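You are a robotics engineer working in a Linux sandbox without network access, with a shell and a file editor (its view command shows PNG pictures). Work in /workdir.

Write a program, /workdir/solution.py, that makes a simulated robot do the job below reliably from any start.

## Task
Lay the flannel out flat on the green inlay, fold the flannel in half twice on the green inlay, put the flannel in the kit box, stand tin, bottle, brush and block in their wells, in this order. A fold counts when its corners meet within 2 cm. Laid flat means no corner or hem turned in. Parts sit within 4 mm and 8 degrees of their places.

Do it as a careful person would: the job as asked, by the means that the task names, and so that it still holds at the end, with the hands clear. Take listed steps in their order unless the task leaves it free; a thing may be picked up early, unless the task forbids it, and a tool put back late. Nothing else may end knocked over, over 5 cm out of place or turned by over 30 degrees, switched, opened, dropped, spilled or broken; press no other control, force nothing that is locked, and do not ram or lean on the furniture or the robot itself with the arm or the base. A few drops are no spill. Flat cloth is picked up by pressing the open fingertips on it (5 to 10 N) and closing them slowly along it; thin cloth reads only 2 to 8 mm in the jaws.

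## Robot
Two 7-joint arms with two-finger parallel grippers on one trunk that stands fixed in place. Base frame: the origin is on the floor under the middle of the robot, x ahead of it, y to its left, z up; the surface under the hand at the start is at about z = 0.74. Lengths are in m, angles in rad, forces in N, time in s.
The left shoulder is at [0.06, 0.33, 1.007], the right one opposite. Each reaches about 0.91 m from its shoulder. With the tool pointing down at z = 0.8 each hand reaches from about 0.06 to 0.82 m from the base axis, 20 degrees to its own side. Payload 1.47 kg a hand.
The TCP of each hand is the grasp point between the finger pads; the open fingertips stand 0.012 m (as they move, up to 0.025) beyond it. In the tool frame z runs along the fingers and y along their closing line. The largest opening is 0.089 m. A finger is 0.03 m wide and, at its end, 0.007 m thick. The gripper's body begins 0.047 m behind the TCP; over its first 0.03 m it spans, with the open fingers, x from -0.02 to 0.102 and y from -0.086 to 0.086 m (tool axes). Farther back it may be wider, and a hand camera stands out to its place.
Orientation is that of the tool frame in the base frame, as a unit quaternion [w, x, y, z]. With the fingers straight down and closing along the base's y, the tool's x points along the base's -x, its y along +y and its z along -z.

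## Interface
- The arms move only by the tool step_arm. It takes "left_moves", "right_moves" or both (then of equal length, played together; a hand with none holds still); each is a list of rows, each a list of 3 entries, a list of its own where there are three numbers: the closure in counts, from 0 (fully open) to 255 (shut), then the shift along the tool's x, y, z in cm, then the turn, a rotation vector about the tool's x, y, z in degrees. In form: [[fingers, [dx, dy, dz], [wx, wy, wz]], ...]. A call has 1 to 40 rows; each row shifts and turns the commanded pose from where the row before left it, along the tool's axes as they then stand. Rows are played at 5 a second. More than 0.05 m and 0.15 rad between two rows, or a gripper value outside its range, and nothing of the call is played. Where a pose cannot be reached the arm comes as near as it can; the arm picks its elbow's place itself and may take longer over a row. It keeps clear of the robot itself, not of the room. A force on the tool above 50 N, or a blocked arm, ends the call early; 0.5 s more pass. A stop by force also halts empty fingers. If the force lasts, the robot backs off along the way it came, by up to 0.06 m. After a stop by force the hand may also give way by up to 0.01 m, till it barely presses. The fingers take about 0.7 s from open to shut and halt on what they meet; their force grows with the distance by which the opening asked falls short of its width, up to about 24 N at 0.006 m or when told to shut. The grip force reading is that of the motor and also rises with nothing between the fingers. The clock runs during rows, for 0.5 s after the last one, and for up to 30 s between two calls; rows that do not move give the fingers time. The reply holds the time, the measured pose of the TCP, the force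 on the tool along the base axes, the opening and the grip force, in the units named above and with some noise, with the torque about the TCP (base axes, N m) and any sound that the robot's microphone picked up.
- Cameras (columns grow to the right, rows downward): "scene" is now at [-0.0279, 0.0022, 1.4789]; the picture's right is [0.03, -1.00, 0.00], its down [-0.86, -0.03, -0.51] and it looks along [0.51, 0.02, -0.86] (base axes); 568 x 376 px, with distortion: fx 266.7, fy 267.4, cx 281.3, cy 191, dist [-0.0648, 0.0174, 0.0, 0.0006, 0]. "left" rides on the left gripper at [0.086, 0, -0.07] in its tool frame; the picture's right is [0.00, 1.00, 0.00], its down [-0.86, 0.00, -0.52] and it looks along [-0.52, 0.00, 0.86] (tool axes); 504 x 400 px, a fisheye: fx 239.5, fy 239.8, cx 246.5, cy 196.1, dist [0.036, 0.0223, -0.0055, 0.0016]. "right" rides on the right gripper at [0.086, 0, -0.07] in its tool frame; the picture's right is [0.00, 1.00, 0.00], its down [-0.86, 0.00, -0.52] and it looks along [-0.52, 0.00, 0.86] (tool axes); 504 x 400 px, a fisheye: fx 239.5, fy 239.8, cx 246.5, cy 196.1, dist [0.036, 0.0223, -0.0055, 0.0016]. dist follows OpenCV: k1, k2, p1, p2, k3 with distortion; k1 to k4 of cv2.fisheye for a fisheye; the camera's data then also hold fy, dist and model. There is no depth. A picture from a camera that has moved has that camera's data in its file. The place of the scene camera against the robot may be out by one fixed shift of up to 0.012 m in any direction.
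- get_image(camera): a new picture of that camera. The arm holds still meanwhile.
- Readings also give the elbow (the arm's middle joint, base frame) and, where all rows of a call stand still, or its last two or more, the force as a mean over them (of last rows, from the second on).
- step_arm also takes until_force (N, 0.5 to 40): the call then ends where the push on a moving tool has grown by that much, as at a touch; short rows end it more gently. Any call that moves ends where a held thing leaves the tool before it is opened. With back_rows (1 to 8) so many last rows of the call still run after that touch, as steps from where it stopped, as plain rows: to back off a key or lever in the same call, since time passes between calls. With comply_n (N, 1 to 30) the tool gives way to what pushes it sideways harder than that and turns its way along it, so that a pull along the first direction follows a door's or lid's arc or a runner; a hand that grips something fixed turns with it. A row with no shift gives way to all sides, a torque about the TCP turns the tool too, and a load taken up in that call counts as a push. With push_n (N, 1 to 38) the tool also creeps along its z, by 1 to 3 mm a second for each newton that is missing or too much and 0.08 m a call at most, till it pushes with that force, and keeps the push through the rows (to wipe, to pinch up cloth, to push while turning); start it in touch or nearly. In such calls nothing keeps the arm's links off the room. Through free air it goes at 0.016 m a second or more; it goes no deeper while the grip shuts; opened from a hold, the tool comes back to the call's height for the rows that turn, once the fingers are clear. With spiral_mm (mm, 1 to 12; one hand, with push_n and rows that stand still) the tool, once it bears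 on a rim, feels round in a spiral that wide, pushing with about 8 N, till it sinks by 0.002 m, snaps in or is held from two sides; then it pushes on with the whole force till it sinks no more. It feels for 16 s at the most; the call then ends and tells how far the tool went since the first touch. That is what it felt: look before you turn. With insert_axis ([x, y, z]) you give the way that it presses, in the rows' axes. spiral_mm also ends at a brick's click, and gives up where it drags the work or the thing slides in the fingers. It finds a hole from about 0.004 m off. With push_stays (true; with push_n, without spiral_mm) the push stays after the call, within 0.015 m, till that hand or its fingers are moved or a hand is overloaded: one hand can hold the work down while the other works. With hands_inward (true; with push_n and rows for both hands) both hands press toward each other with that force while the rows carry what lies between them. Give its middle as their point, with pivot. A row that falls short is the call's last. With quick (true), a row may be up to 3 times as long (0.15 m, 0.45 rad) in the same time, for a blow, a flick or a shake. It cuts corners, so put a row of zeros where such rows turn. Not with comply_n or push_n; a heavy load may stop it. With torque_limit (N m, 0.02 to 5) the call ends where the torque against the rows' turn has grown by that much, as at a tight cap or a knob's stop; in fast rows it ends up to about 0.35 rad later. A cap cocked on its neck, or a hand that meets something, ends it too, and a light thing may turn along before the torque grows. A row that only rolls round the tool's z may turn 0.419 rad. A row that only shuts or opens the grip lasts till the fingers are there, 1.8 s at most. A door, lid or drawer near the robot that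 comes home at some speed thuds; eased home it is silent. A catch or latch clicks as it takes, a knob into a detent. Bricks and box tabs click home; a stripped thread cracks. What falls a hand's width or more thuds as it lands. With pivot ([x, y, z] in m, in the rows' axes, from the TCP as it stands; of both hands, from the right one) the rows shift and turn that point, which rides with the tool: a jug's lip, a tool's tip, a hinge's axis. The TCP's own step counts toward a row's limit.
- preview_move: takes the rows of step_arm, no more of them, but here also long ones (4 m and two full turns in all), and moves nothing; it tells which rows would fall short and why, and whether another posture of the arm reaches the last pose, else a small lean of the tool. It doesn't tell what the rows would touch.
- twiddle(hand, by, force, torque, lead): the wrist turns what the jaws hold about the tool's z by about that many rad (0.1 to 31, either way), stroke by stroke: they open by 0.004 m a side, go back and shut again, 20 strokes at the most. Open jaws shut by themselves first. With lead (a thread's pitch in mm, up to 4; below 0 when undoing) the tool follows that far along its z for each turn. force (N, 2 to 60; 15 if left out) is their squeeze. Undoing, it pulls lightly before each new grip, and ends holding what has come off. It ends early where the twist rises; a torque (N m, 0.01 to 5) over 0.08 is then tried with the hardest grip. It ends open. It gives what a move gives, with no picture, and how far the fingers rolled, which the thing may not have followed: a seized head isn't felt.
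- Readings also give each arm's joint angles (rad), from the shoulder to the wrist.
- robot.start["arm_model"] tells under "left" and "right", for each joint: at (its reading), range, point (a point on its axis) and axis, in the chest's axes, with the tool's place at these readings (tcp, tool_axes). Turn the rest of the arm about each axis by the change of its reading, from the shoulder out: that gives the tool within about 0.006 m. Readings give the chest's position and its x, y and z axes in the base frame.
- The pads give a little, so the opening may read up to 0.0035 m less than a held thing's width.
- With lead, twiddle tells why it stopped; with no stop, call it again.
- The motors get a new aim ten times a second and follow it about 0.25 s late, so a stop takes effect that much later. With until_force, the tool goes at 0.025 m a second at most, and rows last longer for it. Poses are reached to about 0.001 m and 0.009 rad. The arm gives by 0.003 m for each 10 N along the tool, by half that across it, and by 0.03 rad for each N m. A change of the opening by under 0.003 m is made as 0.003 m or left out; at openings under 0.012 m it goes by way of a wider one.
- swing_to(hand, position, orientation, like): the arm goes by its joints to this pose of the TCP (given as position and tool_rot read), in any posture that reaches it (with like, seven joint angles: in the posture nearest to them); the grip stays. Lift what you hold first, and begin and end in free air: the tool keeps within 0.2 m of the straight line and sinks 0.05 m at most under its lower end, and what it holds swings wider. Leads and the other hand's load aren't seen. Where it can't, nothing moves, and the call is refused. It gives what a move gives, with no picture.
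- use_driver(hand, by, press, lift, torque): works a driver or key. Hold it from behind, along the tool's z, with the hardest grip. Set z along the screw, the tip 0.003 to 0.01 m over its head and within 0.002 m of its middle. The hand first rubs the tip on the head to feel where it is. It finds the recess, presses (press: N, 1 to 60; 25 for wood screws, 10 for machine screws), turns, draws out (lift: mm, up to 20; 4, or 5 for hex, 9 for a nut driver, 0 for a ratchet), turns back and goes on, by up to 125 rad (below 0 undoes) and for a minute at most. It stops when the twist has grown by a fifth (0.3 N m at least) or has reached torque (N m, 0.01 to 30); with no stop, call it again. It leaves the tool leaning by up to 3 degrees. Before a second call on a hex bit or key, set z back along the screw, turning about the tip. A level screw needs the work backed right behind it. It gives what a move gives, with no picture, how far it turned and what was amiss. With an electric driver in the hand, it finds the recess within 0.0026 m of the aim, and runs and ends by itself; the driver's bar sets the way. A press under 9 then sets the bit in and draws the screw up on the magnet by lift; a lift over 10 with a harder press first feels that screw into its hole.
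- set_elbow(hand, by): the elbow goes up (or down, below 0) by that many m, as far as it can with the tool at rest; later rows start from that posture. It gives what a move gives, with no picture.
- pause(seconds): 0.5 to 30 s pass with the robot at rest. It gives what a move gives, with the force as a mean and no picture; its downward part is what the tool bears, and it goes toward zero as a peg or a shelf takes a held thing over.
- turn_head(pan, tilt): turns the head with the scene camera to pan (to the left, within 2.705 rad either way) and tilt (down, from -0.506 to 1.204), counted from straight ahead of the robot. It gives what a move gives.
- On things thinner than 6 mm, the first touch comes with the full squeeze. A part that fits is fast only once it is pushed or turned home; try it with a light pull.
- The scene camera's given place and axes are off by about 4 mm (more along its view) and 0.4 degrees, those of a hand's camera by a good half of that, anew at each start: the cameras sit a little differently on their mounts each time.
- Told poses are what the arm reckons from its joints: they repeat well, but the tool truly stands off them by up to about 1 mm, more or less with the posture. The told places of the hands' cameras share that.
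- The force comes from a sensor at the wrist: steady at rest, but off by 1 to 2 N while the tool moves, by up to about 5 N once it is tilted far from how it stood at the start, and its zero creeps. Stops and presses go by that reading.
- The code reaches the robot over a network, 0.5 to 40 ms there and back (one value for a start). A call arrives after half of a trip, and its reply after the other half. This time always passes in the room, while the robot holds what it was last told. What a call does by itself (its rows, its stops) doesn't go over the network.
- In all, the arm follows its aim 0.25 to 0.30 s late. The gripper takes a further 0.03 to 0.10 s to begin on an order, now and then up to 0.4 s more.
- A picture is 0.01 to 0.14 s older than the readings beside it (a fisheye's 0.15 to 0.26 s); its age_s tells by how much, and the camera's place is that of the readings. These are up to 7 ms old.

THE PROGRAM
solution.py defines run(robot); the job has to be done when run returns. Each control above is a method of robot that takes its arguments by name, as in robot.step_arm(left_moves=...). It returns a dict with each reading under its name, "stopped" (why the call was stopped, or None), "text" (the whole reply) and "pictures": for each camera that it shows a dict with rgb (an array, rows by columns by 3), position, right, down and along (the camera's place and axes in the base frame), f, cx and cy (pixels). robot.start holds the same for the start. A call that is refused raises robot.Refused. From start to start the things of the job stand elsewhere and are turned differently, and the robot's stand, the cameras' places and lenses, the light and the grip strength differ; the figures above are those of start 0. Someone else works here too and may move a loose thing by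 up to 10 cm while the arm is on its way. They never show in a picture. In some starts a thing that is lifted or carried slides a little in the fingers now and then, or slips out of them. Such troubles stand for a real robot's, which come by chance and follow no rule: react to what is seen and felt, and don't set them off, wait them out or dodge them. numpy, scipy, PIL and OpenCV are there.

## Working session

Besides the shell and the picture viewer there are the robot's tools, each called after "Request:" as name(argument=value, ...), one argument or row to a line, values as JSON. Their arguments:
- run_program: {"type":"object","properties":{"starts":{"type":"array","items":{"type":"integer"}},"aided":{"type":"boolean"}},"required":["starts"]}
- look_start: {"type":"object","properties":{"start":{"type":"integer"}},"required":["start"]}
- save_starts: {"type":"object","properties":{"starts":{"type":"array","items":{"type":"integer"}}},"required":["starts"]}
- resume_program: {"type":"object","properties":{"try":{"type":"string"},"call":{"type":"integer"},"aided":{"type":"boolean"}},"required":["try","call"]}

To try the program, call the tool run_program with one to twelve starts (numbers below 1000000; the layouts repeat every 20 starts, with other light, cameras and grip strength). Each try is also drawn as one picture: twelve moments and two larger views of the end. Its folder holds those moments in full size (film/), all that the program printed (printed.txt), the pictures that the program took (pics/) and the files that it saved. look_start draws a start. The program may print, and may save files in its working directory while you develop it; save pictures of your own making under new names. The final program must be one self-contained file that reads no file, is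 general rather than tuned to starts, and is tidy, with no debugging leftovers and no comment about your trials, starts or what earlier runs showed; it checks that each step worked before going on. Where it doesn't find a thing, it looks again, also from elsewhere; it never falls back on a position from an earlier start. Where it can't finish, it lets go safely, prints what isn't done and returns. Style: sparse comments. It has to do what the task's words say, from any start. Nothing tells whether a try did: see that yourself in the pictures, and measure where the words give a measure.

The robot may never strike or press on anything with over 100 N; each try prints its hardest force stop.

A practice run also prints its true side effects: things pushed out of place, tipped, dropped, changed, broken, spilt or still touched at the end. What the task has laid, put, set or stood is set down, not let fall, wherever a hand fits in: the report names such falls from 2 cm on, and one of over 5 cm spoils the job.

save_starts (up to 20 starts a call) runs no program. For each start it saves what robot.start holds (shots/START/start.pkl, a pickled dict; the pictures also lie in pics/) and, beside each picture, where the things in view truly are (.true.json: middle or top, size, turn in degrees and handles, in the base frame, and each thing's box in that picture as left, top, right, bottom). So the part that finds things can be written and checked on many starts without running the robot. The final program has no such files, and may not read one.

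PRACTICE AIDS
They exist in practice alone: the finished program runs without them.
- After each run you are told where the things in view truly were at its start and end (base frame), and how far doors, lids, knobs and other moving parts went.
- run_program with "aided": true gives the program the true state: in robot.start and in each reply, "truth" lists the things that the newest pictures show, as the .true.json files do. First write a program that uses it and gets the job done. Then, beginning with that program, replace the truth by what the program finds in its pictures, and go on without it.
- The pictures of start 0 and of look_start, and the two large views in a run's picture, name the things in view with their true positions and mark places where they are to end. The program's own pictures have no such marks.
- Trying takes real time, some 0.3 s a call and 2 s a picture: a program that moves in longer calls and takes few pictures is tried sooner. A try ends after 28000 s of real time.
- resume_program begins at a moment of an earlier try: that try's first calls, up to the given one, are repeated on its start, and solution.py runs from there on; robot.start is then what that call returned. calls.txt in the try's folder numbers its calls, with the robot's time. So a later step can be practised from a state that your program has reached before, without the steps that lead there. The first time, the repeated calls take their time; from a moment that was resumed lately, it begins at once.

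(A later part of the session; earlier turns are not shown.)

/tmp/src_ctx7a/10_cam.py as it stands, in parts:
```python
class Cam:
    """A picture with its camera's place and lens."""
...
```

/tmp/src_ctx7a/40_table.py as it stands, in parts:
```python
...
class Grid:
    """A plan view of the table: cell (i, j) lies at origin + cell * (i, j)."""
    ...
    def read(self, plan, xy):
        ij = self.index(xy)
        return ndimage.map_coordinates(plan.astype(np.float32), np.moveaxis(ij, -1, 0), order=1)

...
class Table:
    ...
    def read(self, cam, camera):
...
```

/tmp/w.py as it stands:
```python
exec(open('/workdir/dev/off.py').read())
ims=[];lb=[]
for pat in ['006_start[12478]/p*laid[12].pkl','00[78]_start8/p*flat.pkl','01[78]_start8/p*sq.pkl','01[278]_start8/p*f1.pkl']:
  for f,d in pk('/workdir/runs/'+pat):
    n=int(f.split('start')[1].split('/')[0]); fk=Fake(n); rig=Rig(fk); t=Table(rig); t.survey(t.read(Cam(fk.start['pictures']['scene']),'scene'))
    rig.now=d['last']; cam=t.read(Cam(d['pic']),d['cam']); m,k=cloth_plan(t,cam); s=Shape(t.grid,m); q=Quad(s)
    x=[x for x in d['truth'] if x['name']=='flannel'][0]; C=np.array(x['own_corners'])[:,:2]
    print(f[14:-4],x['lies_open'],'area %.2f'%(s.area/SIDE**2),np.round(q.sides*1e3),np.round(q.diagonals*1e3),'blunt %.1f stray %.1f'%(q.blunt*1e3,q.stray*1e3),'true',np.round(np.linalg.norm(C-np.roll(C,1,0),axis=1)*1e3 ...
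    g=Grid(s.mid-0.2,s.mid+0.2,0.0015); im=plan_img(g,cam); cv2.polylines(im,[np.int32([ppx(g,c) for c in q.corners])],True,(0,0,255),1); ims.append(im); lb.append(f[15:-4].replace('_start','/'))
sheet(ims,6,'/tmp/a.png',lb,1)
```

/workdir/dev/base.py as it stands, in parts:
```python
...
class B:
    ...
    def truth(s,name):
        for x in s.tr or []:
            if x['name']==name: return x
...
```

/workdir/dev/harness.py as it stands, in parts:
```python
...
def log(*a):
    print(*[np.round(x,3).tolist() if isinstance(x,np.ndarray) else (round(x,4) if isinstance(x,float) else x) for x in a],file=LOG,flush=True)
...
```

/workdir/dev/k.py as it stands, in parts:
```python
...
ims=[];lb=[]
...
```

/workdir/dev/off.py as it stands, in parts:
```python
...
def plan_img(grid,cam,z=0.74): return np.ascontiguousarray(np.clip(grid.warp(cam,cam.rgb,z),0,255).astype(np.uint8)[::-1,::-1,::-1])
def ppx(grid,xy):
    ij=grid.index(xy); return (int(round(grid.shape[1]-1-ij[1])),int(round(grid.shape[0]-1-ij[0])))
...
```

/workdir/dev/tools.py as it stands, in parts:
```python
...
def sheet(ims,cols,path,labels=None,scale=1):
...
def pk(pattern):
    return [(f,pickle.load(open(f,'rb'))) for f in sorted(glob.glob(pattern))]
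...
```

```bash
cd /workdir && cat src/40_table.py src/00_head.py src/10_cam.py; ls dev; cat lg.sh
```

```text
WALL_MARGIN = 0.012


class Grid:
    """A plan view of the table: cell (i, j) lies at origin + cell * (i, j)."""

    def __init__(self, low, high, cell):
        self.origin, self.cell = np.array(low[:2], float), cell
        self.shape = tuple(np.ceil((np.array(high[:2]) - self.origin) / cell).astype(int))
        self.xy = self.world(np.stack(np.indices(self.shape), -1))

    def world(self, ij):
        return self.origin + self.cell * np.asarray(ij, float)

    def index(self, xy):
        return (np.asarray(xy)[..., :2] - self.origin) / self.cell

    def warp(self, cam, image, z, fill=0.0):
        px = cam.project(np.dstack([self.xy, np.full(self.shape, z)])).astype(np.float32)
        return cv2.remap(image.astype(np.float32), px[..., 0], px[..., 1], cv2.INTER_LINEAR,
                         borderMode=cv2.BORDER_CONSTANT, borderValue=(fill,) * 4)

    def read(self, plan, xy):
        ij = self.index(xy)
        return ndimage.map_coordinates(plan.astype(np.float32), np.moveaxis(ij, -1, 0), order=1)

    def outline(self, mask):
        found, _ = cv2.findContours(mask.astype(np.uint8), cv2.RETR_EXTERNAL, cv2.CHAIN_APPROX_NONE)
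        return self.world(max(found, key=cv2.contourArea)[:, 0, ::-1])


def disc(radius):
    r = int(np.ceil(radius))
    return (np.hypot(*np.mgrid[-r:r + 1, -r:r + 1]) <= radius + 0.01).astype(np.uint8)


def grow(mask, radius):
    return cv2.dilate(mask.astype(np.uint8), disc(radius)) > 0


def shrink(mask, radius):
    return cv2.erode(mask.astype(np.uint8), disc(radius)) > 0


def largest(mask):
    labels, n = ndimage.label(mask)
    if n == 0:
        return mask
    return labels == 1 + np.argmax(np.bincount(labels.ravel())[1:])


def tints(cam, balance=(0.0, 0.0), blur=0.7):
    """Per pixel: log red/green and log blue/green less a camera's cast, and the brightness."""
    rgb = cv2.GaussianBlur(cam.rgb.astype(np.float32), (0, 0), blur)
    logs = np.log(rgb + 4)
    return logs[..., 0] - logs[..., 1] - balance[0], logs[..., 2] - logs[..., 1] - balance[1], rgb.max(-1)


def own_gripper(cam, p, R, opening):
    """The pixels of a hand camera that its gripper or the lens' rim may cover."""
    rows, cols = np.indices((cam.h, cam.w))
    hidden = np.uint8((np.hypot(cols - cam.c[0], rows - cam.c[1]) > 1.1 * cam.f[0]) | (rows - cam.c[1] > 138))
    profile = np.array([(0, 0.001), (0.009, 0.001), (0, -0.055), (0.03, -0.045), (0.06, -0.06)])
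    profile += (opening / 2 - 0.0007, fingertip(opening))
    for side in (-1, 1):
        finger = np.array([(x, side * y, z) for x in (-0.016, 0.016) for y, z in profile])
        cv2.fillConvexPoly(hidden, cv2.convexHull(np.int32(np.round(cam.project(p + finger @ R.T)))), 1)
    return hidden > 0


class Table:
    """The table top with the green inlay, and each camera's colour cast measured on the inlay."""

    def __init__(self, rig):
        self.rig = rig
        self.z = 0.74
        rig.ceiling = self.z + 0.1
        self.balance = {}
        self.mount = {}

    def weigh(self, cam, camera):
        red, blue, value = tints(cam, blur=2.0)
        usable = (value > 50) & ~cam.hidden
        if camera in HANDS:
            xy = cam.on_plane(np.moveaxis(np.indices((cam.h, cam.w))[::-1], 0, -1), self.z)[..., :2]
            usable &= np.all((xy > self.low) & (xy < self.high), -1)
        if usable.sum() > 3000:
            green = largest(usable & (red < np.percentile(red[usable], 2) + 0.06))
            self.balance[camera] = (float(np.median(red[green])), float(np.median(blue[green])))

    def read(self, cam, camera):
        cam.mounted(self.mount.get(camera, np.zeros(6)))
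        cam.hidden = np.zeros((cam.h, cam.w), bool)
        if camera in HANDS:
            cam.hidden = own_gripper(cam, self.rig.place(camera), self.rig.axes(camera), self.rig.width(camera))
        if camera not in self.balance:
            self.weigh(cam, camera)
        cam.cast = self.balance.get(camera, self.balance['scene'])
        cam.red, cam.blue, cam.value = tints(cam, cam.cast)
        wood = np.hypot(cam.red - 0.45, cam.blue + 0.29) < 0.06
        green = (np.hypot(cam.red, cam.blue) < 0.06) & ~cam.hidden
        cam.level = cam.value / np.median(np.r_[cam.value[wood], 1.25 * cam.value[green], 160.0])
        return cam

    def look(self, camera):
        return self.read(self.rig.look(camera), camera)

    def on_inlay(self, xy, margin=0.0):
        return bool(np.all(xy[:2] > self.low + margin) and np.all(xy[:2] < self.high - margin))

    def vantage(self, hand, xy, height, heading, lean=13.0):
        """The pose that puts a hand's camera at a height over a place."""
        eye = at(xy + 0.1 * height * toward(heading), self.z + height)
        return self.rig.reach(hand, lambda R: eye - R @ EYE, heading, lean * toward(heading))

    def parking(self, hand):
        side = SIDES[hand]
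        p = at((max(self.mid[0] - 0.1, 0.4), self.mid[1] - 0.04 + side * 0.35), self.z + 0.25)
        return self.rig.reach(hand, lambda R: p, side * 30.0)

    def park(self, *hands):
        return self.rig.fly({h: [(*self.parking(h), 0.04)] for h in hands or HANDS})

    def view(self, hand, xy, height, heading, lean=13.0, opening=0.0887):
        """A picture of a place from a hand's camera, or None if the hand can't get there."""
        try:
            pose = self.vantage(hand, xy, height, heading, lean)
        except Unreachable:
            return None
        return self.look(hand) if self.rig.fly({hand: [(*pose, opening)]}) else None

    def survey(self, cam):
        """Find the inlay and the table's right end, where the wall stands, in a scene picture."""
        grid = Grid((0.1, -1.0), (1.2, 0.8), 0.004)
        green = grid.warp(cam, (np.abs(cam.red) < 0.09) & (np.abs(cam.blue) < 0.1) & (cam.value > 40), self.z) > 0.5
        green = largest(grow(shrink(green, 2), 2))
        if green.sum() * grid.cell ** 2 < 0.08:
            return False
        points = grid.xy[green]
        low, high = points.min(0), points.max(0)
        if np.any(high - low < 0.42) or np.any(high - low > 0.56):
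            return False
        self.low, self.high, self.mid = low, high, (low + high) / 2
        wood = grid.warp(cam, (cam.red > 0.3) & (cam.blue < -0.14), self.z) > 0.5
        wood = grow(shrink(wood, 2), 2)[np.abs(grid.xy[:, 0, 0] - self.mid[0]) < 0.24]
        self.rig.wall = float(np.percentile(grid.xy[0, wood[wood.any(1)].argmax(1), 1], 20)) + WALL_MARGIN
        self.grid = Grid((self.low[0] - 0.06, self.rig.wall), self.high + (0.12, 0.2), 0.002)
        return True

    def border(self, cam):
        """Pixels on the inlay's border, and the side that each lies on: near, right, far, left."""
        offsets = np.arange(-0.035, 0.0351, 0.0005)
        rgb = (cam.rgb / 255.0) ** 2.2
        warmth = rgb[..., 0] - rgb[..., 1] * np.exp(2.2 * cam.cast[0])
        pixels, sides = [], []
        for side in range(4):
            axis, out = side % 2, np.eye(3)[side % 2] * (1 if side > 1 else -1)
            run = np.arange(self.low[1 - axis] + 0.03, self.high[1 - axis] - 0.03, 0.006)
            spots = np.full((len(run), 3), self.z)
            spots[:, axis], spots[:, 1 - axis] = (self.high if side > 1 else self.low)[axis], run
            lines = spots[:, None] + offsets[:, None] * out
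            red, warm, hidden = cam.sample(cam.red, lines), cam.sample(warmth, lines), cam.sample(cam.hidden, lines, 1.0)
            for line, tint, level, unseen in zip(lines, red, warm, hidden):
                i = int(np.argmax(tint > 0.22))
                if not 14 <= i < len(offsets) - 16 or unseen[i - 14:i + 16].any():
                    continue
                if np.abs(tint[i - 14:i - 8]).max() < 0.1 and tint[i + 8:i + 16].min() > 0.34:
                    low, high = level[i - 12:i - 8].mean(), level[i + 8:i + 12].mean()
                    share = np.clip((level[i - 8:i + 9] - low) / (high - low), -0.1, 1.1)
                    pixels.append(cam.project(line[i + 8] - out * 0.0005 * (share.sum() - 0.5)))
                    sides.append(side)
        return np.reshape(pixels, (-1, 2)), np.array(sides, int)

    def fit_mounts(self, cams):
        """The hand cameras' mount errors under which the inlay's border is one rectangle in all pictures."""
        seen = [(HANDS.index(hand), cam, *self.border(cam)) for hand, cam in cams]
        seen = [(k, cam, cam.rays(px) @ cam.rot, sides) for k, cam, px, sides in seen if len(sides) > 10]
        scale = np.r_[[0.002] * 3, [0.004] * 3]
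        rough = np.r_[self.low - self.mid, self.high - self.mid, 0.0]

        def misfit(v):
            parts = [v[:12], (v[12:] - rough) / 0.02]
            for k, cam, rays, sides in seen:
                cam.mounted(v[6 * k:6 * k + 6] * scale)
                d = rays @ cam.rot.T
                distance = (self.z - cam.pos[2]) / d[:, 2]
                xy = ((cam.pos + d * distance[:, None])[:, :2] - self.mid) @ turn(UP * v[16])[:2, :2]
                off = xy[np.arange(len(sides)), sides % 2] - v[12:16][sides]
                parts.append(off * -d[:, 2] / (0.002 * distance + 0.0004))
            return np.concatenate(parts)

        best = optimize.least_squares(misfit, np.r_[np.zeros(12), rough], loss='soft_l1').x
        self.mount.update(left=best[:6] * scale, right=best[6:12] * scale)
        self.rig.wall += (best[13] + best[15]) / 2
        self.low, self.high = self.mid + best[12:14], self.mid + best[14:16]
        self.mid = (self.low + self.high) / 2

    def calibrate(self):
        cams = []
        self.park()
        for hand in HANDS:
            middle, corner = self.mid + (-0.05, SIDES[hand] * 0.06), self.mid + (-0.2, SIDES[hand] * 0.19)
            az = self.rig.azimuth(hand, corner)
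            views = [(middle, 0.42, 0), (middle, 0.42, -90), *[(corner, 0.23, az + a) for a in (-140, -50, 45, 135)],
                     (middle, 0.42, 90)]
            cams += [(hand, cam) for cam in (self.view(hand, *view) for view in views) if cam]
            self.park(hand)
        self.fit_mounts(cams)


import itertools

import cv2
import numpy as np
from scipy import ndimage, optimize
from scipy.spatial.transform import Rotation

HANDS = ('left', 'right')
SIDES = {'left': 1, 'right': -1}
EYE = np.array([0.086, 0.0, -0.07])
UP = np.array([0.0, 0.0, 1.0])


class Trouble(Exception):
    """A step could not be done."""


class Unreachable(Trouble):
    """An arm can't take a pose."""


def unit(v):
    v = np.asarray(v, float)
    return v / (np.linalg.norm(v) + 1e-12)


def norm(v):
    return float(np.linalg.norm(v))


def wrap(deg, period=360.0):
    return (deg + period / 2) % period - period / 2


def bearing(v):
    return float(np.degrees(np.arctan2(v[1], v[0])))


def toward(deg):
    return np.array([np.cos(np.radians(deg)), np.sin(np.radians(deg))])


def across(v):
    return np.array([-v[1], v[0]], float)


def at(xy, z):
    return np.array([xy[0], xy[1], z], float)


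def ramp(x, zero, one):
    return np.clip((x - zero) / (one - zero), 0.0, 1.0)


def turn(rotvec):
    return cv2.Rodrigues(np.asarray(rotvec, float))[0]


def turn_of(R):
    return Rotation.from_matrix(R).as_rotvec()


def spin(deg):
    return turn(UP * np.radians(deg))


def aim(heading, lean=(0.0, 0.0)):
    """Tool axes with the camera side toward a heading and the fingers leaning off the plumb line (degrees)."""
    tilt = turn(np.radians([lean[1], -lean[0], 0.0]))
    return tilt @ spin(heading) @ np.diag([1.0, -1.0, -1.0])


def aim_of(R):
    z = R[:, 2]
    lean = unit(z[:2]) * np.degrees(np.arctan2(norm(z[:2]), -z[2]))
    return bearing(turn(np.radians([-lean[1], lean[0], 0.0])) @ R[:, 0]), lean


class Cam:
    """A picture with its camera's place and lens."""

    def __init__(self, pic):
        self.rgb = np.ascontiguousarray(pic['rgb'])
        self.pos = np.array(pic['position'], float)
        axes = np.array([pic['right'], pic['down'], pic['along']], float).T
        u, _, vt = np.linalg.svd(axes)
        self.rot = u @ vt
        self.told = (self.pos, self.rot)
        self.f = np.array([pic['f'], pic.get('fy', pic['f'])], float)
        self.c = np.array([pic['cx'], pic['cy']], float)
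        self.k = np.zeros(5)
        dist = np.array(pic.get('dist', []), float)
        self.k[:len(dist)] = dist
        self.fisheye = pic.get('model') == 'fisheye'
        self.h, self.w = self.rgb.shape[:2]

    def mounted(self, error):
        """Move the camera by its mount's error: a shift and a turn in the camera's own axes."""
        self.pos = self.told[0] + self.told[1] @ error[:3]
        self.rot = self.told[1] @ turn(error[3:])
        return self

    def sample(self, image, pts, fill=0.0):
        px = self.project(pts)
        return ndimage.map_coordinates(image.astype(np.float32), [px[..., 1], px[..., 0]], order=1, cval=fill)

    def project(self, pts):
        q = (np.asarray(pts, float) - self.pos) @ self.rot
        k = self.k
        if self.fisheye:
            r = np.hypot(q[..., 0], q[..., 1]) + 1e-12
            t = np.minimum(np.arctan2(r, q[..., 2]), 1.6)
            t2 = t * t
            xy = q[..., :2] * (t * (1 + t2 * (k[0] + t2 * (k[1] + t2 * (k[2] + t2 * k[3])))) / r)[..., None]
        else:
            z = np.maximum(q[..., 2], 1e-3)
            x, y = q[..., 0] / z, q[..., 1] / z
            r2 = np.minimum(x * x + y * y, 4.0)
            s = 1 + r2 * (k[0] + r2 * (k[1] + r2 * k[4]))
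            xy = np.stack([x * s + 2 * k[2] * x * y + k[3] * (r2 + 2 * x * x),
                           y * s + k[2] * (r2 + 2 * y * y) + 2 * k[3] * x * y], -1)
        return xy * self.f + self.c

    def rays(self, px):
        px = np.asarray(px, float)
        xy = (px - self.c) / self.f
        k = self.k
        if self.fisheye:
            rd = np.linalg.norm(xy, axis=-1) + 1e-12
            t = rd.copy()
            for _ in range(12):
                t2 = t * t
                t = rd / (1 + t2 * (k[0] + t2 * (k[1] + t2 * (k[2] + t2 * k[3]))))
            d = np.concatenate([xy * (np.sin(t) / rd)[..., None], np.cos(t)[..., None]], -1)
        else:
            u = cv2.undistortPoints(xy.reshape(-1, 1, 2), np.eye(3), k).reshape(xy.shape)
            d = np.concatenate([u, np.ones_like(u[..., :1])], -1)
            d /= np.linalg.norm(d, axis=-1, keepdims=True)
        return d @ self.rot.T

    def on_plane(self, px, z):
        d = self.rays(px)
        return self.pos + d * ((z - self.pos[2]) / np.minimum(d[..., 2], -1e-3))[..., None]


base.py
c.py
cam.py
dry.py
drycloth.py
dryrun.py
e1.py
e10.py
e11.py
e12.py
e13.py
e14.py
e15.py
e16.py
e17.py
e2.py
e3.py
e4.py
e5.py
e6.py
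e7.py
e8.py
e9.py
h2.py
h3.py
harness.py
items.py
k.py
kin.py
mkstate.py
noitems.py
off.py
p1.py
plancheck.py
tools.py
v.py
w.py
x1.py
x2.py
x3.py
x4.py
x5.py
x6.py
x7.py
x8.py
x9.py
#!/bin/bash
# compact cloth log: ./lg.sh 027 [starts]
r=$1; shift
for d in $(if [ $# -gt 0 ]; then for n in "$@"; do echo runs/${r}_start$n; done; else ls -d runs/${r}_start* | sort -V; fi); do echo "== $d"
grep -E "^(variant|VIEW|DRAW|SPREAD|PINCH|GOFAIL|GONE|MOVED|ABANDON|SMOOTH|TURN_OVER|DRAPE|LIFTED|UNPINCH|WIPE_OPEN|FLATTEN|FOLD|FOLDED|INTO_BOX|INBOX|FETCH|CRASH|END|NOTE)" $d/log.txt | sed -E 's/^SPREAD.*, (-?1)\)/s\1/; s/^PINCH [0-9]+ True/P/; s/^SMOOTH [0-9]+ True/SM/; s/^WIPE_OPEN [0-9]+/WIPE/; s/^DRAW [0-9]+ True/D/; s/, /,/g; s/0\.00//g; s/ FR,FL,NL,NR//; s/area 0?/a/; s/sides //; s/diag //; s/blunt /b/; s/stray /s/; s/open 0?//; s/ \| / /' | tr '\n' ' ' | sed 's/VIEW/\n/g'; echo; done
```

```bash
cd /workdir && cat dev/off.py dev/tools.py dev/w.py | head -150; ls runs/037_start13 | head -80
```

```text
import glob
for f in sorted(glob.glob('/workdir/src/*.py')): exec(open(f).read())
exec(open('/workdir/dev/tools.py').read().replace("exec(open('/workdir/dev/cam.py').read())",""))
class Fake:
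    Refused=Exception
    def __init__(s,i): s.start=pickle.load(open(f'/workdir/shots/{i}/start.pkl','rb'))
    def get_image(s,camera): return {'pictures':s.start['pictures']}
def plan_img(grid,cam,z=0.74): return np.ascontiguousarray(np.clip(grid.warp(cam,cam.rgb,z),0,255).astype(np.uint8)[::-1,::-1,::-1])
def ppx(grid,xy):
    ij=grid.index(xy); return (int(round(grid.shape[1]-1-ij[1])),int(round(grid.shape[0]-1-ij[0])))
def plans(pattern,cols,G=None,scale=1,path='/tmp/a.png',tags=None):
    "ortho views of saved pictures with true corners"
    ims=[];lb=[]
    for run in sorted(glob.glob(pattern),key=lambda s:int(s.split('start')[-1])):
        n=int(run.split('start')[-1]); g=np.array(truth(n%20)['green inlay']['top'][:2]); grid=Grid(g-[0.27,0.27],g+[0.25,0.29],0.002); row=[]
        for f,d in pk(run+'/p*.pkl'):
            tag=f.split('_')[-1][:-4]
            if tags and not any(tag.startswith(x) for x in tags): continue
            c=Cam(d['pic']); im=plan_img(grid,c)
            if tag=='taut': im=cv2.resize(c.rgb[:,60:460,::-1],grid.shape[::-1])
            else:
              for x in d['truth'] or []:
                if x['name']=='flannel':
                    for k,p in enumerate(x['own_corners']): cv2.circle(im,ppx(grid,p),4,(0,0,255),1); cv2.putText(im,str(k),np.add(ppx(grid,p),4),0,0.4,(255,0,0))
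            row.append((im,f.split('start')[1][:-4] if tag!='start' else str(n)))
        row=row[:cols]; row+=[(np.zeros((9,9,3),np.uint8),'')]*(cols-len(row))
        ims+=[r[0] for r in row]; lb+=[r[1] for r in row]
    return ims,lb
def replay(run):
    "table with calibration from a survey run, and a reader of its pictures"
    n=int(run.split('start')[-1])%20; f=Fake(n); rig=Rig(f); t=Table(rig); t.survey(t.read(Cam(f.start['pictures']['scene']),'scene'))
    def rd(d):
        rig.now=d['last']; return t.read(Cam(d['pic']),d['cam'])
    t.fit_mounts([(d['cam'],rd(d)) for f,d in pk(run+'/p*_cal*.pkl')])
    return t,rd
import sys,json,pickle,glob,os
import numpy as np, cv2
exec(open('/workdir/dev/cam.py').read())
def loadpic(path):
    path=path.replace('.png','')
    d=json.load(open(path+'.json')); d['rgb']=cv2.imread(path+'.png')[...,::-1].copy(); return d
def truth(i):
    T={}
    for cam in ['scene','left','right']:
        for t in json.load(open(f'/workdir/shots/{i}/pics/000_{cam}.true.json'))['things']:
            T.setdefault(t['name']+(' top' if 'top' in t and t['name']=='kit box' else ''),t)
    return T
def ortho(c,x0,x1,y0,y1,res,z=0.74):
    X,Y=np.meshgrid(np.arange(x1,x0,-res),np.arange(y1,y0,-res),indexing='ij')
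    uv=c.project(np.stack([X,Y,X*0+z],-1)).astype(np.float32)
    return cv2.remap(c.rgb,uv[...,0],uv[...,1],cv2.INTER_CUBIC)[...,::-1].copy()
def sheet(ims,cols,path,labels=None,scale=1):
    ims=[cv2.resize(i,None,fx=scale,fy=scale,interpolation=cv2.INTER_AREA if scale<1 else cv2.INTER_CUBIC) if scale!=1 else i.copy() for i in ims]
    h=max(i.shape[0] for i in ims); w=max(i.shape[1] for i in ims)
    rows=(len(ims)+cols-1)//cols
    out=np.zeros((rows*h,cols*w,3),np.uint8)
    for k,i in enumerate(ims):
        if i.ndim==2: i=cv2.cvtColor(i,cv2.COLOR_GRAY2BGR)
        if labels: cv2.putText(i,str(labels[k]),(3,14),0,0.5,(0,0,255),1,cv2.LINE_AA)
        out[k//cols*h:k//cols*h+i.shape[0],k%cols*w:k%cols*w+i.shape[1]]=i
    cv2.imwrite(path,out)
def pk(pattern):
    return [(f,pickle.load(open(f,'rb'))) for f in sorted(glob.glob(pattern))]
def pksheet(pattern,cols,scale=1,path='/tmp/a.png'):
    L=pk(pattern); sheet([d['pic']['rgb'][...,::-1] for f,d in L],cols,path,[f.split('start')[-1][:-4] for f,d in L],scale)
exec(open('/workdir/dev/off.py').read())
# last overview of each round, one row per start
r=sys.argv[1]; cols=int(sys.argv[2]); starts=sys.argv[3].split(','); scale=float(sys.argv[4]) if len(sys.argv)>4 else 0.6; first=int(sys.argv[5]) if len(sys.argv)>5 else 1
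ims=[];lb=[]
for n in starts:
    run='runs/%s_start%s'%(r,n); g=np.array(truth(int(n)%20)['green inlay']['top'][:2]); grid=Grid(g-[0.26,0.25],g+[0.23,0.25],0.0013); row=[]
    calls=[int(l.split()[1]) for l in open(run+'/log.txt') if l.startswith('VIEW')]
    for c in calls[first:first+cols]:
        fs=glob.glob(run+'/p%03d_*.pkl'%c)
        if not fs: continue
        d=pickle.load(open(fs[0],'rb')); i=plan_img(grid,Cam(d['pic']))
        for x in d['truth'] or []:
            if x['name']=='flannel':
                for k,p in enumerate(x['own_corners']): cv2.circle(i,ppx(grid,p),4,(0,0,255),1); cv2.putText(i,str(k),np.add(ppx(grid,p),4),0,0.5,(255,0,0))
        row.append((i,'%s/%d'%(n,c)))
    row+=[(np.zeros((9,9,3),np.uint8),'')]*(cols-len(row)); ims+=[x[0] for x in row]; lb+=[x[1] for x in row]
sheet(ims,cols if cols>5 else 2*cols,'/tmp/a.png',lb,scale)
calls.txt
film
film.png
log.txt
p003_cal.pkl
p005_cal.pkl
p007_cal.pkl
p009_cal.pkl
p011_cal.pkl
p013_cal.pkl
p015_cal.pkl
p018_cal.pkl
p020_cal.pkl
p022_cal.pkl
p024_cal.pkl
p026_cal.pkl
p028_cal.pkl
p030_cal.pkl
p033_survey.pkl
p035_survey.pkl
p037_survey.pkl
p040_over.pkl
p042_close.pkl
p049_cone.pkl
p051_close.pkl
p061_over.pkl
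p064_close.pkl
p065_close.pkl
p076_over.pkl
p080_hover.pkl
p081_hover.pkl
p087_over.pkl
p090_over.pkl
p094_hover.pkl
p095_hover.pkl
p101_over.pkl
p104_over.pkl
p106_hover.pkl
p107_hover.pkl
p116_over.pkl
p120_hover.pkl
p126_over.pkl
p129_hover.pkl
p135_over.pkl
p138_close.pkl
p139_close.pkl
p149_over.pkl
p151_hover.pkl
p152_hover.pkl
p158_over.pkl
p162_hover.pkl
p163_hover.pkl
p169_over.pkl
p172_over.pkl
p176_hover.pkl
p177_hover.pkl
p183_over.pkl
p187_hover.pkl
p188_hover.pkl
p194_over.pkl
p197_over.pkl
p201_hover.pkl
p207_over.pkl
p210_over.pkl
p212_hover.pkl
p213_hover.pkl
p219_over.pkl
p221_hover.pkl
p222_hover.pkl
p231_over.pkl
p233_hemA.pkl
p235_hemB.pkl
p237_hemC.pkl
p239_hemC.pkl
p242_hover.pkl
p243_hover.pkl
p249_over.pkl
p251_hemA.pkl
p253_hemB.pkl
p256_hover.pkl
```

```bash
cd /workdir && cat > /tmp/z.py <<'E'
import sys,glob,pickle,re,numpy as np
run=sys.argv[1]
for n in sys.argv[2:]:
    d='/workdir/runs/%s_start%s'%(run,n)
    ev={}
    cur=[]
    for l in open(d+'/log.txt'):
        w=l.split()
        if not w: continue
        if w[0] in('DRAW','LAID','SMOOTH','WIPE_OPEN','TURN_OVER','DRAPE','INTO_BOX','ABANDON'): cur.append(w[0][:4])
        if w[0]=='VIEW': ev[int(w[1])]=' '.join(cur); cur=[]
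    print('==',n)
    for k,e in ev.items():
        f=glob.glob(d+'/p%03d_*.pkl'%k)
        if not f: continue
        p=pickle.load(open(f[0],'rb')); t=[x for x in p['truth'] or [] if x['name']=='flannel']
        if not t: continue
        C=np.array(t[0]['own_corners'])
        print(k,'t%.0f'%p['last']['t'],e,'z',np.round((C[:,2]-0.74)*1e3).astype(int).tolist(),'top',round((t[0]['top_z']-0.74)*1e3),t[0]['lies_open'])
E
python /tmp/z.py 037 10 11 13 15 17 19
```

```text
== 10
45 t65  z [1, 0, 1, 1] top 50 0.29
66 t118 DRAW LAID z [1, 5, 3, 4] top 19 0.5
80 t148 LAID z [15, 4, 1, 1] top 37 0.73
91 t169 SMOO z [13, 16, 1, 1] top 20 0.65
108 t199 LAID z [1, 15, 1, 1] top 32 0.78
122 t224 SMOO z [1, 16, 1, 1] top 27 0.9
136 t246 SMOO z [1, 16, 1, 1] top 16 0.87
148 t262 WIPE z [2, 16, 1, 1] top 16 0.86
161 t282 WIPE z [2, 11, 1, 1] top 13 0.86
173 t299 WIPE z [2, 11, 1, 1] top 13 0.86
185 t319 SMOO z [1, 12, 1, 1] top 18 0.94
199 t341 SMOO z [1, 12, 1, 1] top 17 0.88
211 t366 DRAP z [1, 16, 7, 1] top 17 0.65
220 t380 WIPE z [1, 16, 7, 1] top 17 0.65
230 t396 WIPE z [1, 16, 7, 1] top 16 0.66
247 t430 TURN LAID z [8, 1, 29, 12] top 29 0.88
256 t447 SMOO z [8, 1, 30, 4] top 30 0.94
267 t467 SMOO z [7, 1, 4, 4] top 16 0.91
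277 t483 WIPE z [7, 1, 4, 4] top 16 0.91
287 t499 WIPE z [7, 1, 4, 4] top 16 0.91
296 t512 WIPE z [7, 1, 4, 6] top 16 0.92
307 t532 SMOO z [7, 1, 5, 4] top 15 0.97
318 t550 SMOO z [6, 0, 6, 5] top 15 0.96
331 t581 DRAP z [1, 14, 28, 8] top 28 0.5
349 t604 SMOO z [1, 5, 11, 8] top 16 0.5
367 t636 DRAP z [3, 2, 1, 11] top 17 0.26
388 t684 INTO z [14, 8, 7, 18] top 26 0.26
== 11
53 t85  z [1, 1, 1, 1] top 38 0.31
74 t136 DRAW LAID z [1, 1, 3, 1] top 27 0.69
102 t185 LAID z [14, 1, 1, 1] top 24 0.87
114 t205 SMOO z [5, 1, 2, 1] top 17 0.86
122 t218 SMOO z [5, 1, 2, 1] top 17 0.86
134 t234 WIPE z [6, 1, 2, 1] top 16 0.88
147 t251 WIPE z [6, 1, 1, 1] top 14 0.88
159 t268 WIPE z [6, 1, 1, 1] top 14 0.88
174 t293 SMOO z [4, 1, 1, 1] top 13 0.96
186 t311 SMOO z [2, 1, 1, 1] top 13 0.94
198 t341 DRAP z [1, 28, 1, 2] top 28 0.68
207 t355 WIPE z [1, 10, 1, 2] top 17 0.68
223 t383 TURN LAID z [7, 7, 10, 10] top 14 0.92
237 t405 SMOO z [4, 6, 8, 11] top 14 0.9
250 t432 DRAP z [4, 1, 8, 12] top 22 0.67
259 t445 WIPE z [3, 1, 8, 12] top 22 0.67
269 t460 WIPE z [3, 1, 8, 12] top 22 0.67
283 t489 TURN LAID z [3, 5, 1, 0] top 19 0.89
298 t514 SMOO z [10, 1, 1, 0] top 13 0.97
310 t531 SMOO z [1, 1, 1, 0] top 13 0.97
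325 t554 SMOO z [2, 1, 1, 0] top 13 0.98
337 t570 WIPE z [2, 1, 1, 0] top 13 0.98
349 t597 DRAP z [8, 5, 11, 7] top 15 0.52
367 t622 SMOO z [6, 3, 9, 6] top 14 0.51
385 t654 DRAP z [2, 1, 1, 16] top 30 0.28
== 13
40 t59  z [1, 1, 1, 3] top 49 0.28
61 t114 DRAW LAID z [2, 4, 5, 2] top 19 0.59
76 t144 LAID z [11, 5, 5, 1] top 13 0.9
90 t166 SMOO z [5, 7, 5, 1] top 13 0.97
104 t188 SMOO z [5, 7, 4, 1] top 13 0.96
116 t216 DRAP z [11, 9, 1, 1] top 14 0.7
126 t231 WIPE z [11, 9, 1, 1] top 14 0.7
135 t243 WIPE z [11, 10, 1, 1] top 14 0.7
149 t274 TURN LAID z [1, 1, 12, 12] top 17 0.9
158 t289 SMOO z [1, 1, 6, 6] top 14 0.94
172 t311 SMOO z [1, 1, 5, 7] top 16 0.95
183 t330 SMOO z [1, 1, 6, 6] top 14 0.96
197 t350 SMOO z [1, 1, 5, 7] top 14 0.96
210 t367 WIPE z [1, 1, 5, 7] top 14 0.97
219 t382 SMOO z [1, 1, 5, 6] top 14 0.98
231 t409 DRAP z [3, 4, 11, 7] top 16 0.5
249 t431 SMOO z [4, 2, 6, 6] top 16 0.5
267 t464 DRAP z [5, 1, 1, 8] top 20 0.26
289 t510 INTO z [14, 8, 7, 16] top 26 0.26
== 15
41 t58  z [1, 0, 1, 34] top 52 0.27
62 t111 DRAW LAID z [3, 1, 12, 1] top 21 0.76
75 t138 LAID z [9, 1, 3, 0] top 25 0.81
84 t155 SMOO z [8, 1, 4, 1] top 17 0.76
102 t186 LAID z [8, 1, 2, 1] top 18 0.89
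114 t204 SMOO z [8, 1, 3, 1] top 20 0.88
126 t218 WIPE z [6, 1, 3, 1] top 20 0.88
138 t234 WIPE z [6, 1, 3, 1] top 20 0.87
150 t253 SMOO z [4, 1, 1, 1] top 19 0.93
162 t272 SMOO z [5, 1, 2, 1] top 13 0.94
176 t294 SMOO z [3, 1, 1, 1] top 13 0.95
188 t310 SMOO z [5, 1, 1, 1] top 12 0.97
200 t339 DRAP z [8, 1, 1, 8] top 16 0.51
218 t361 SMOO z [6, 1, 1, 6] top 16 0.5
238 t394 DRAP z [2, 1, 1, 12] top 33 0.29
271 t459 DRAW DRAW ABAN z [21, 1, 2, 10] top 39 0.25
== 17
42 t62  z [1, 1, 1, 1] top 47 0.3
63 t115 DRAW LAID z [1, 1, 23, 1] top 23 0.59
78 t144 LAID z [2, 4, 5, 2] top 21 0.89
92 t165 SMOO z [6, 3, 5, 3] top 21 0.85
104 t181 WIPE z [6, 3, 5, 4] top 21 0.84
117 t199 WIPE z [5, 3, 1, 4] top 21 0.84
126 t216 SMOO z [2, 3, 2, 5] top 22 0.91
137 t235 SMOO z [6, 3, 1, 2] top 25 0.87
150 t268 DRAP z [2, 4, 4, 17] top 21 0.7
159 t281 WIPE z [2, 4, 5, 14] top 21 0.7
168 t295 WIPE z [1, 4, 5, 14] top 21 0.7
184 t324 TURN LAID z [9, 1, 5, 12] top 20 0.89
196 t343 SMOO z [4, 1, 4, 10] top 12 0.97
211 t372 SMOO z [1, 1, 4, 10] top 10 0.98
224 t402 DRAP z [2, 3, 13, 1] top 23 0.49
242 t426 SMOO z [2, 3, 7, 1] top 24 0.48
260 t458 DRAP z [13, 12, 1, 7] top 21 0.25
280 t504 INTO z [19, 20, 7, 12] top 25 0.26
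== 19
40 t58  z [1, 1, 1, 1] top 42 0.3
61 t110 DRAW LAID z [2, 1, 20, 3] top 21 0.66
80 t144 LAID z [20, 1, 6, 1] top 20 0.92
94 t165 SMOO z [16, 1, 3, 1] top 16 0.97
106 t182 WIPE z [16, 1, 3, 1] top 16 0.97
123 t213 LAID z [9, 1, 6, 1] top 21 0.82
137 t237 SMOO z [12, 1, 5, 1] top 16 0.79
149 t252 WIPE z [8, 1, 5, 1] top 16 0.79
161 t269 WIPE z [8, 1, 5, 1] top 16 0.81
173 t285 WIPE z [8, 1, 5, 1] top 16 0.81
185 t305 SMOO z [4, 1, 3, 1] top 17 0.87
197 t325 SMOO z [7, 1, 4, 1] top 18 0.83
210 t353 DRAP z [9, 3, 1, 4] top 17 0.71
219 t366 WIPE z [10, 3, 1, 4] top 17 0.71
229 t383 WIPE z [9, 3, 1, 4] top 17 0.71
243 t414 TURN LAID z [1, 14, 9, 6] top 16 0.92
254 t432 SMOO z [1, 14, 1, 7] top 14 0.93
265 t453 SMOO z [1, 9, 1, 3] top 9 0.99
274 t468 WIPE z [1, 24, 1, 3] top 24 0.98
283 t482 WIPE z [1, 24, 1, 3] top 24 0.98
295 t510 DRAP z [4, 1, 4, 6] top 17 0.51
313 t535 SMOO z [4, 1, 4, 6] top 18 0.51
331 t566 DRAP z [4, 10, 4, 12] top 25 0.26
```

```bash
cd /workdir && cat dev/k.py; cat > dev/k2.py <<'E'
exec(open('/workdir/dev/off.py').read())
# start heap, cone, kite, first spread
r=sys.argv[1]; ims=[];lb=[]
for n in sys.argv[2].split(','):
    run='runs/%s_start%s'%(r,n); g=np.array(truth(int(n)%20)['green inlay']['top'][:2]); grid=Grid(g-[0.27,0.24],g+[0.25,0.28],0.0013)
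    L=[(f,d) for f,d in pk(run+'/p*.pkl') if f.endswith(('over.pkl','cone.pkl'))]
    calls=[int(l.split()[1]) for l in open(run+'/log.txt') if l.startswith('VIEW')]
    L=[(f,d) for f,d in L if 'cone' in f or int(f.split('/p')[-1][:3]) in calls][:4]
    for f,d in L:
        i=plan_img(grid,Cam(d['pic']))
        for x in d['truth'] or []:
            if x['name']=='flannel':
                for k,p in enumerate(x['own_corners']): cv2.circle(i,ppx(grid,p),3,(0,0,255),1); cv2.putText(i,str(k),np.add(ppx(grid,p),4),0,0.5,(255,0,0))
        ims.append(i); lb.append(f.split('start')[1][:-4])
sheet(ims,4,'/tmp/a.png',lb,1)
E
python dev/k2.py 037 10,11,13,15
```

```text
exec(open('/workdir/dev/off.py').read())
# every last cone before a two-hand lay, with the result
import re
ims=[];lb=[]
for run in [x for r in sys.argv[1].split(',') for x in sorted(glob.glob('runs/%s_start*'%r),key=lambda s:int(s.split('start')[-1]))]:
    n=int(run.split('start')[-1]); g=np.array(truth(n%20)['green inlay']['top'][:2]); grid=Grid(g-[0.26,0.25],g+[0.23,0.29],0.0016)
    L=open(run+'/log.txt').read().split('\n'); calls=[int(l.split()[1]) for l in L if l.startswith('VIEW')]; cones=[int(f.split('/')[-1][1:4]) for f in sorted(glob.glob(run+'/p*cone.pkl'))]
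    def im(c):
        d=pickle.load(open(glob.glob(run+'/p%03d_*'%c)[0],'rb')); i=plan_img(grid,Cam(d['pic']))
        for x in d['truth'] or []:
            if x['name']=='flannel':
                for k,p in enumerate(x['own_corners']): cv2.circle(i,ppx(grid,p),4,(0,0,255),1); cv2.putText(i,str(k),np.add(ppx(grid,p),4),0,0.5,(255,0,0))
        return i
    k=0
    for a,b in zip(calls,calls[1:]):
        cs=[c for c in cones if a<c<b]
        if not cs or k>=int(sys.argv[2]): continue
        k+=1; i=im(cs[-1])
        for l in L:
            m=re.match(r'# (\d+) step_arm.*(r) \[([-.\d]+), ([-.\d]+), ([.\d]+)\]',l)
            if m and cs[-1]<int(m[1])<b and float(m[5])<0.775: cv2.drawMarker(i,ppx(grid,np.array([float(m[3]),float(m[4])])),(255,255,255),0,12,2); break
        ims+=[i,im(b)]; lb+=['%s_%d/%d'%(run[5:8],n,cs[-1]),'']
sheet(ims,10,'/tmp/a.png',lb,0.57)
```

View /tmp/a.png

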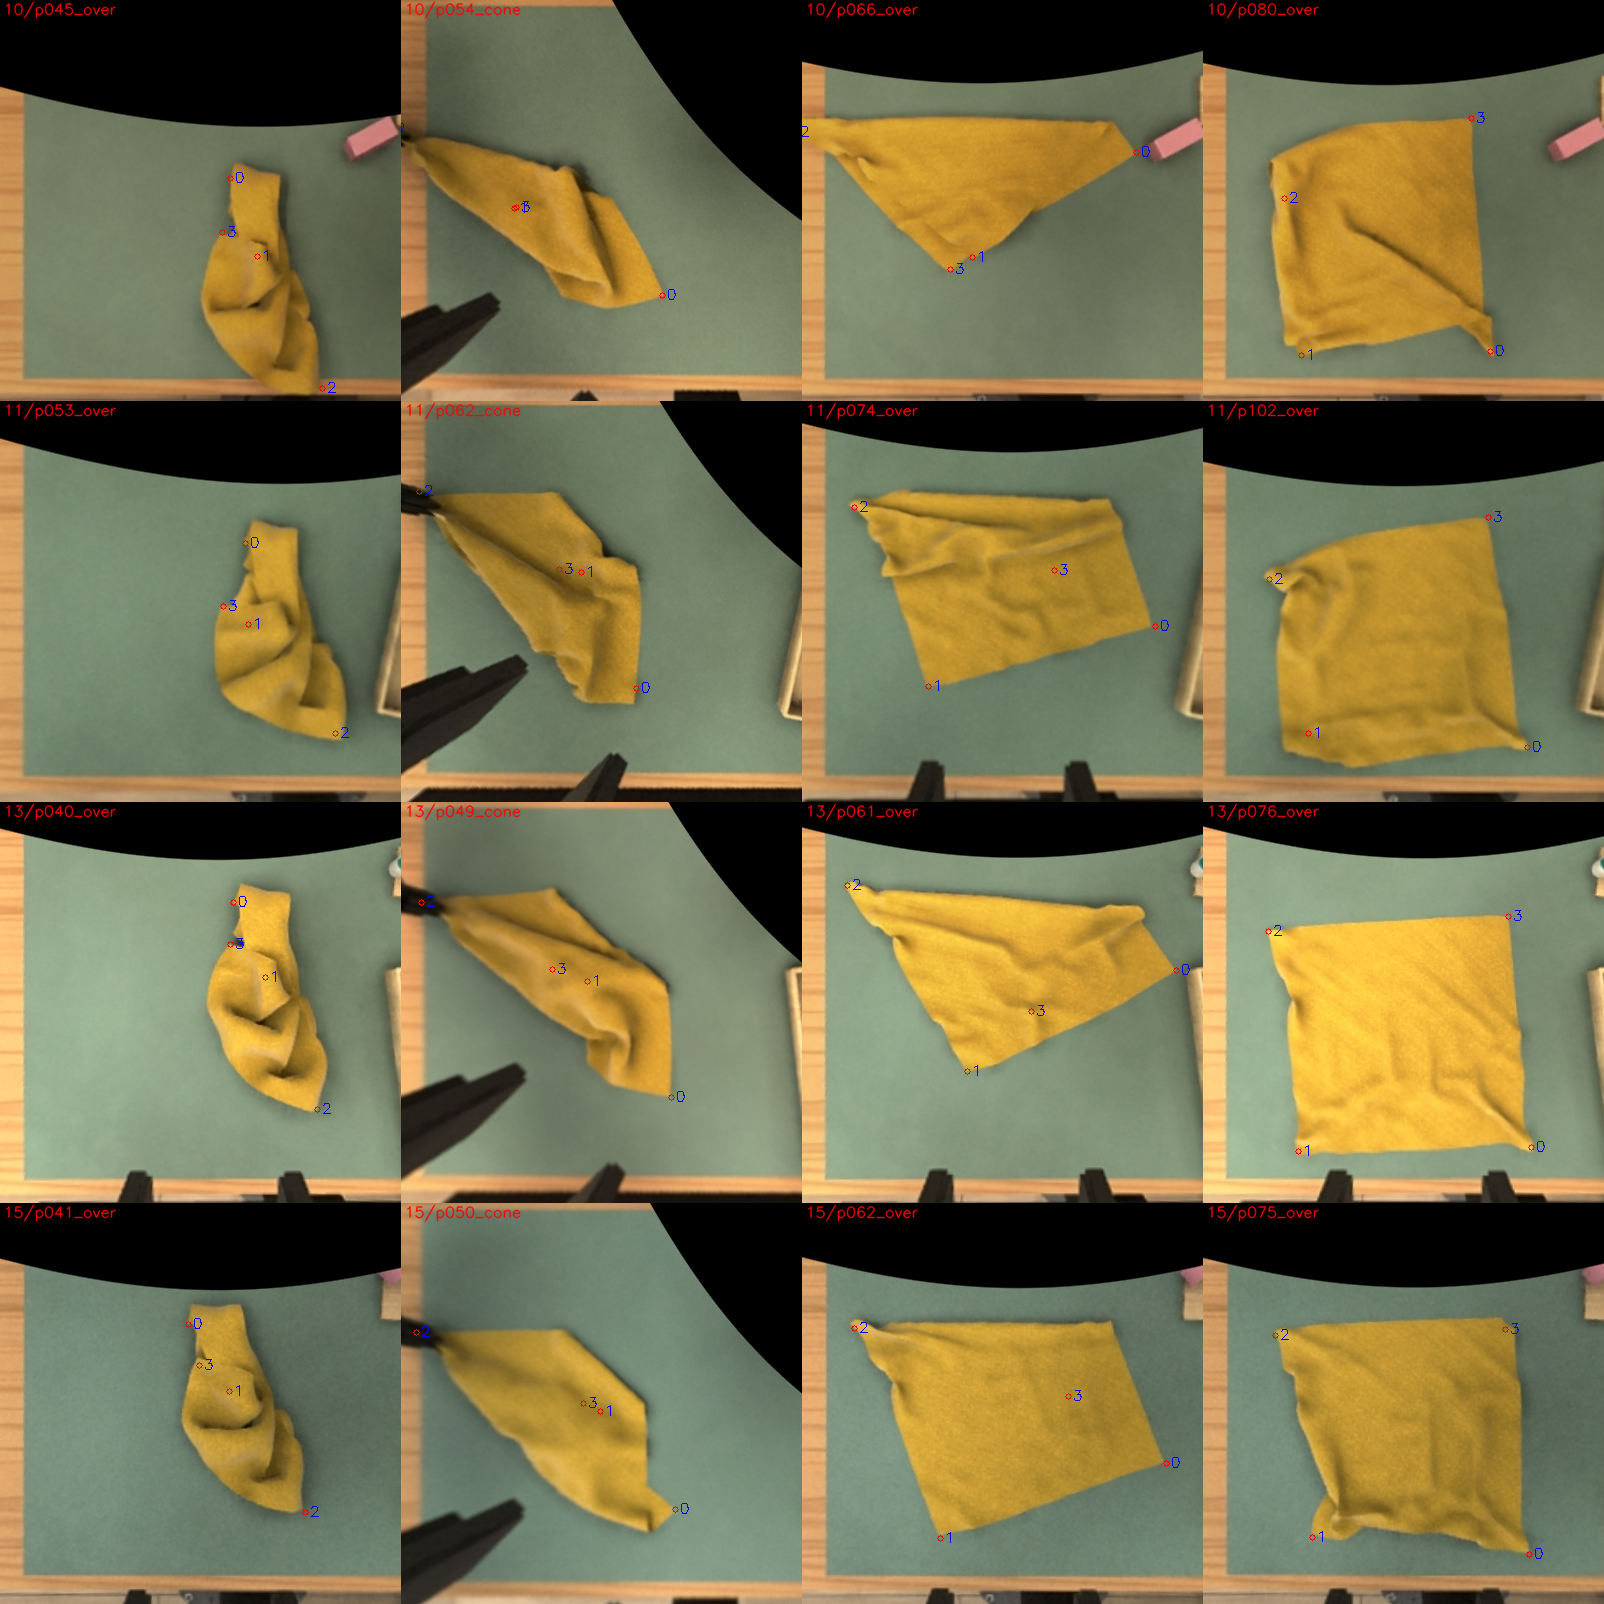

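```bash
cd /workdir && sed -i 's/sheet(ims,4,.\/tmp\/a.png.,lb,1)/sheet(ims,8,"\/tmp\/a.png",lb,0.6)/' dev/k2.py && python dev/k2.py 037 8,9,12,14,16,17,18,19 && cp /tmp/a.png /tmp/b.png && ls -d runs/036* && python dev/k2.py 036 0,1,2,3,4,5,6,7,8,9
```

```text
runs/036_start0
runs/036_start1
runs/036_start10
runs/036_start11
runs/036_start2
runs/036_start3
runs/036_start4
runs/036_start5
runs/036_start6
runs/036_start7
runs/036_start8
runs/036_start9
```

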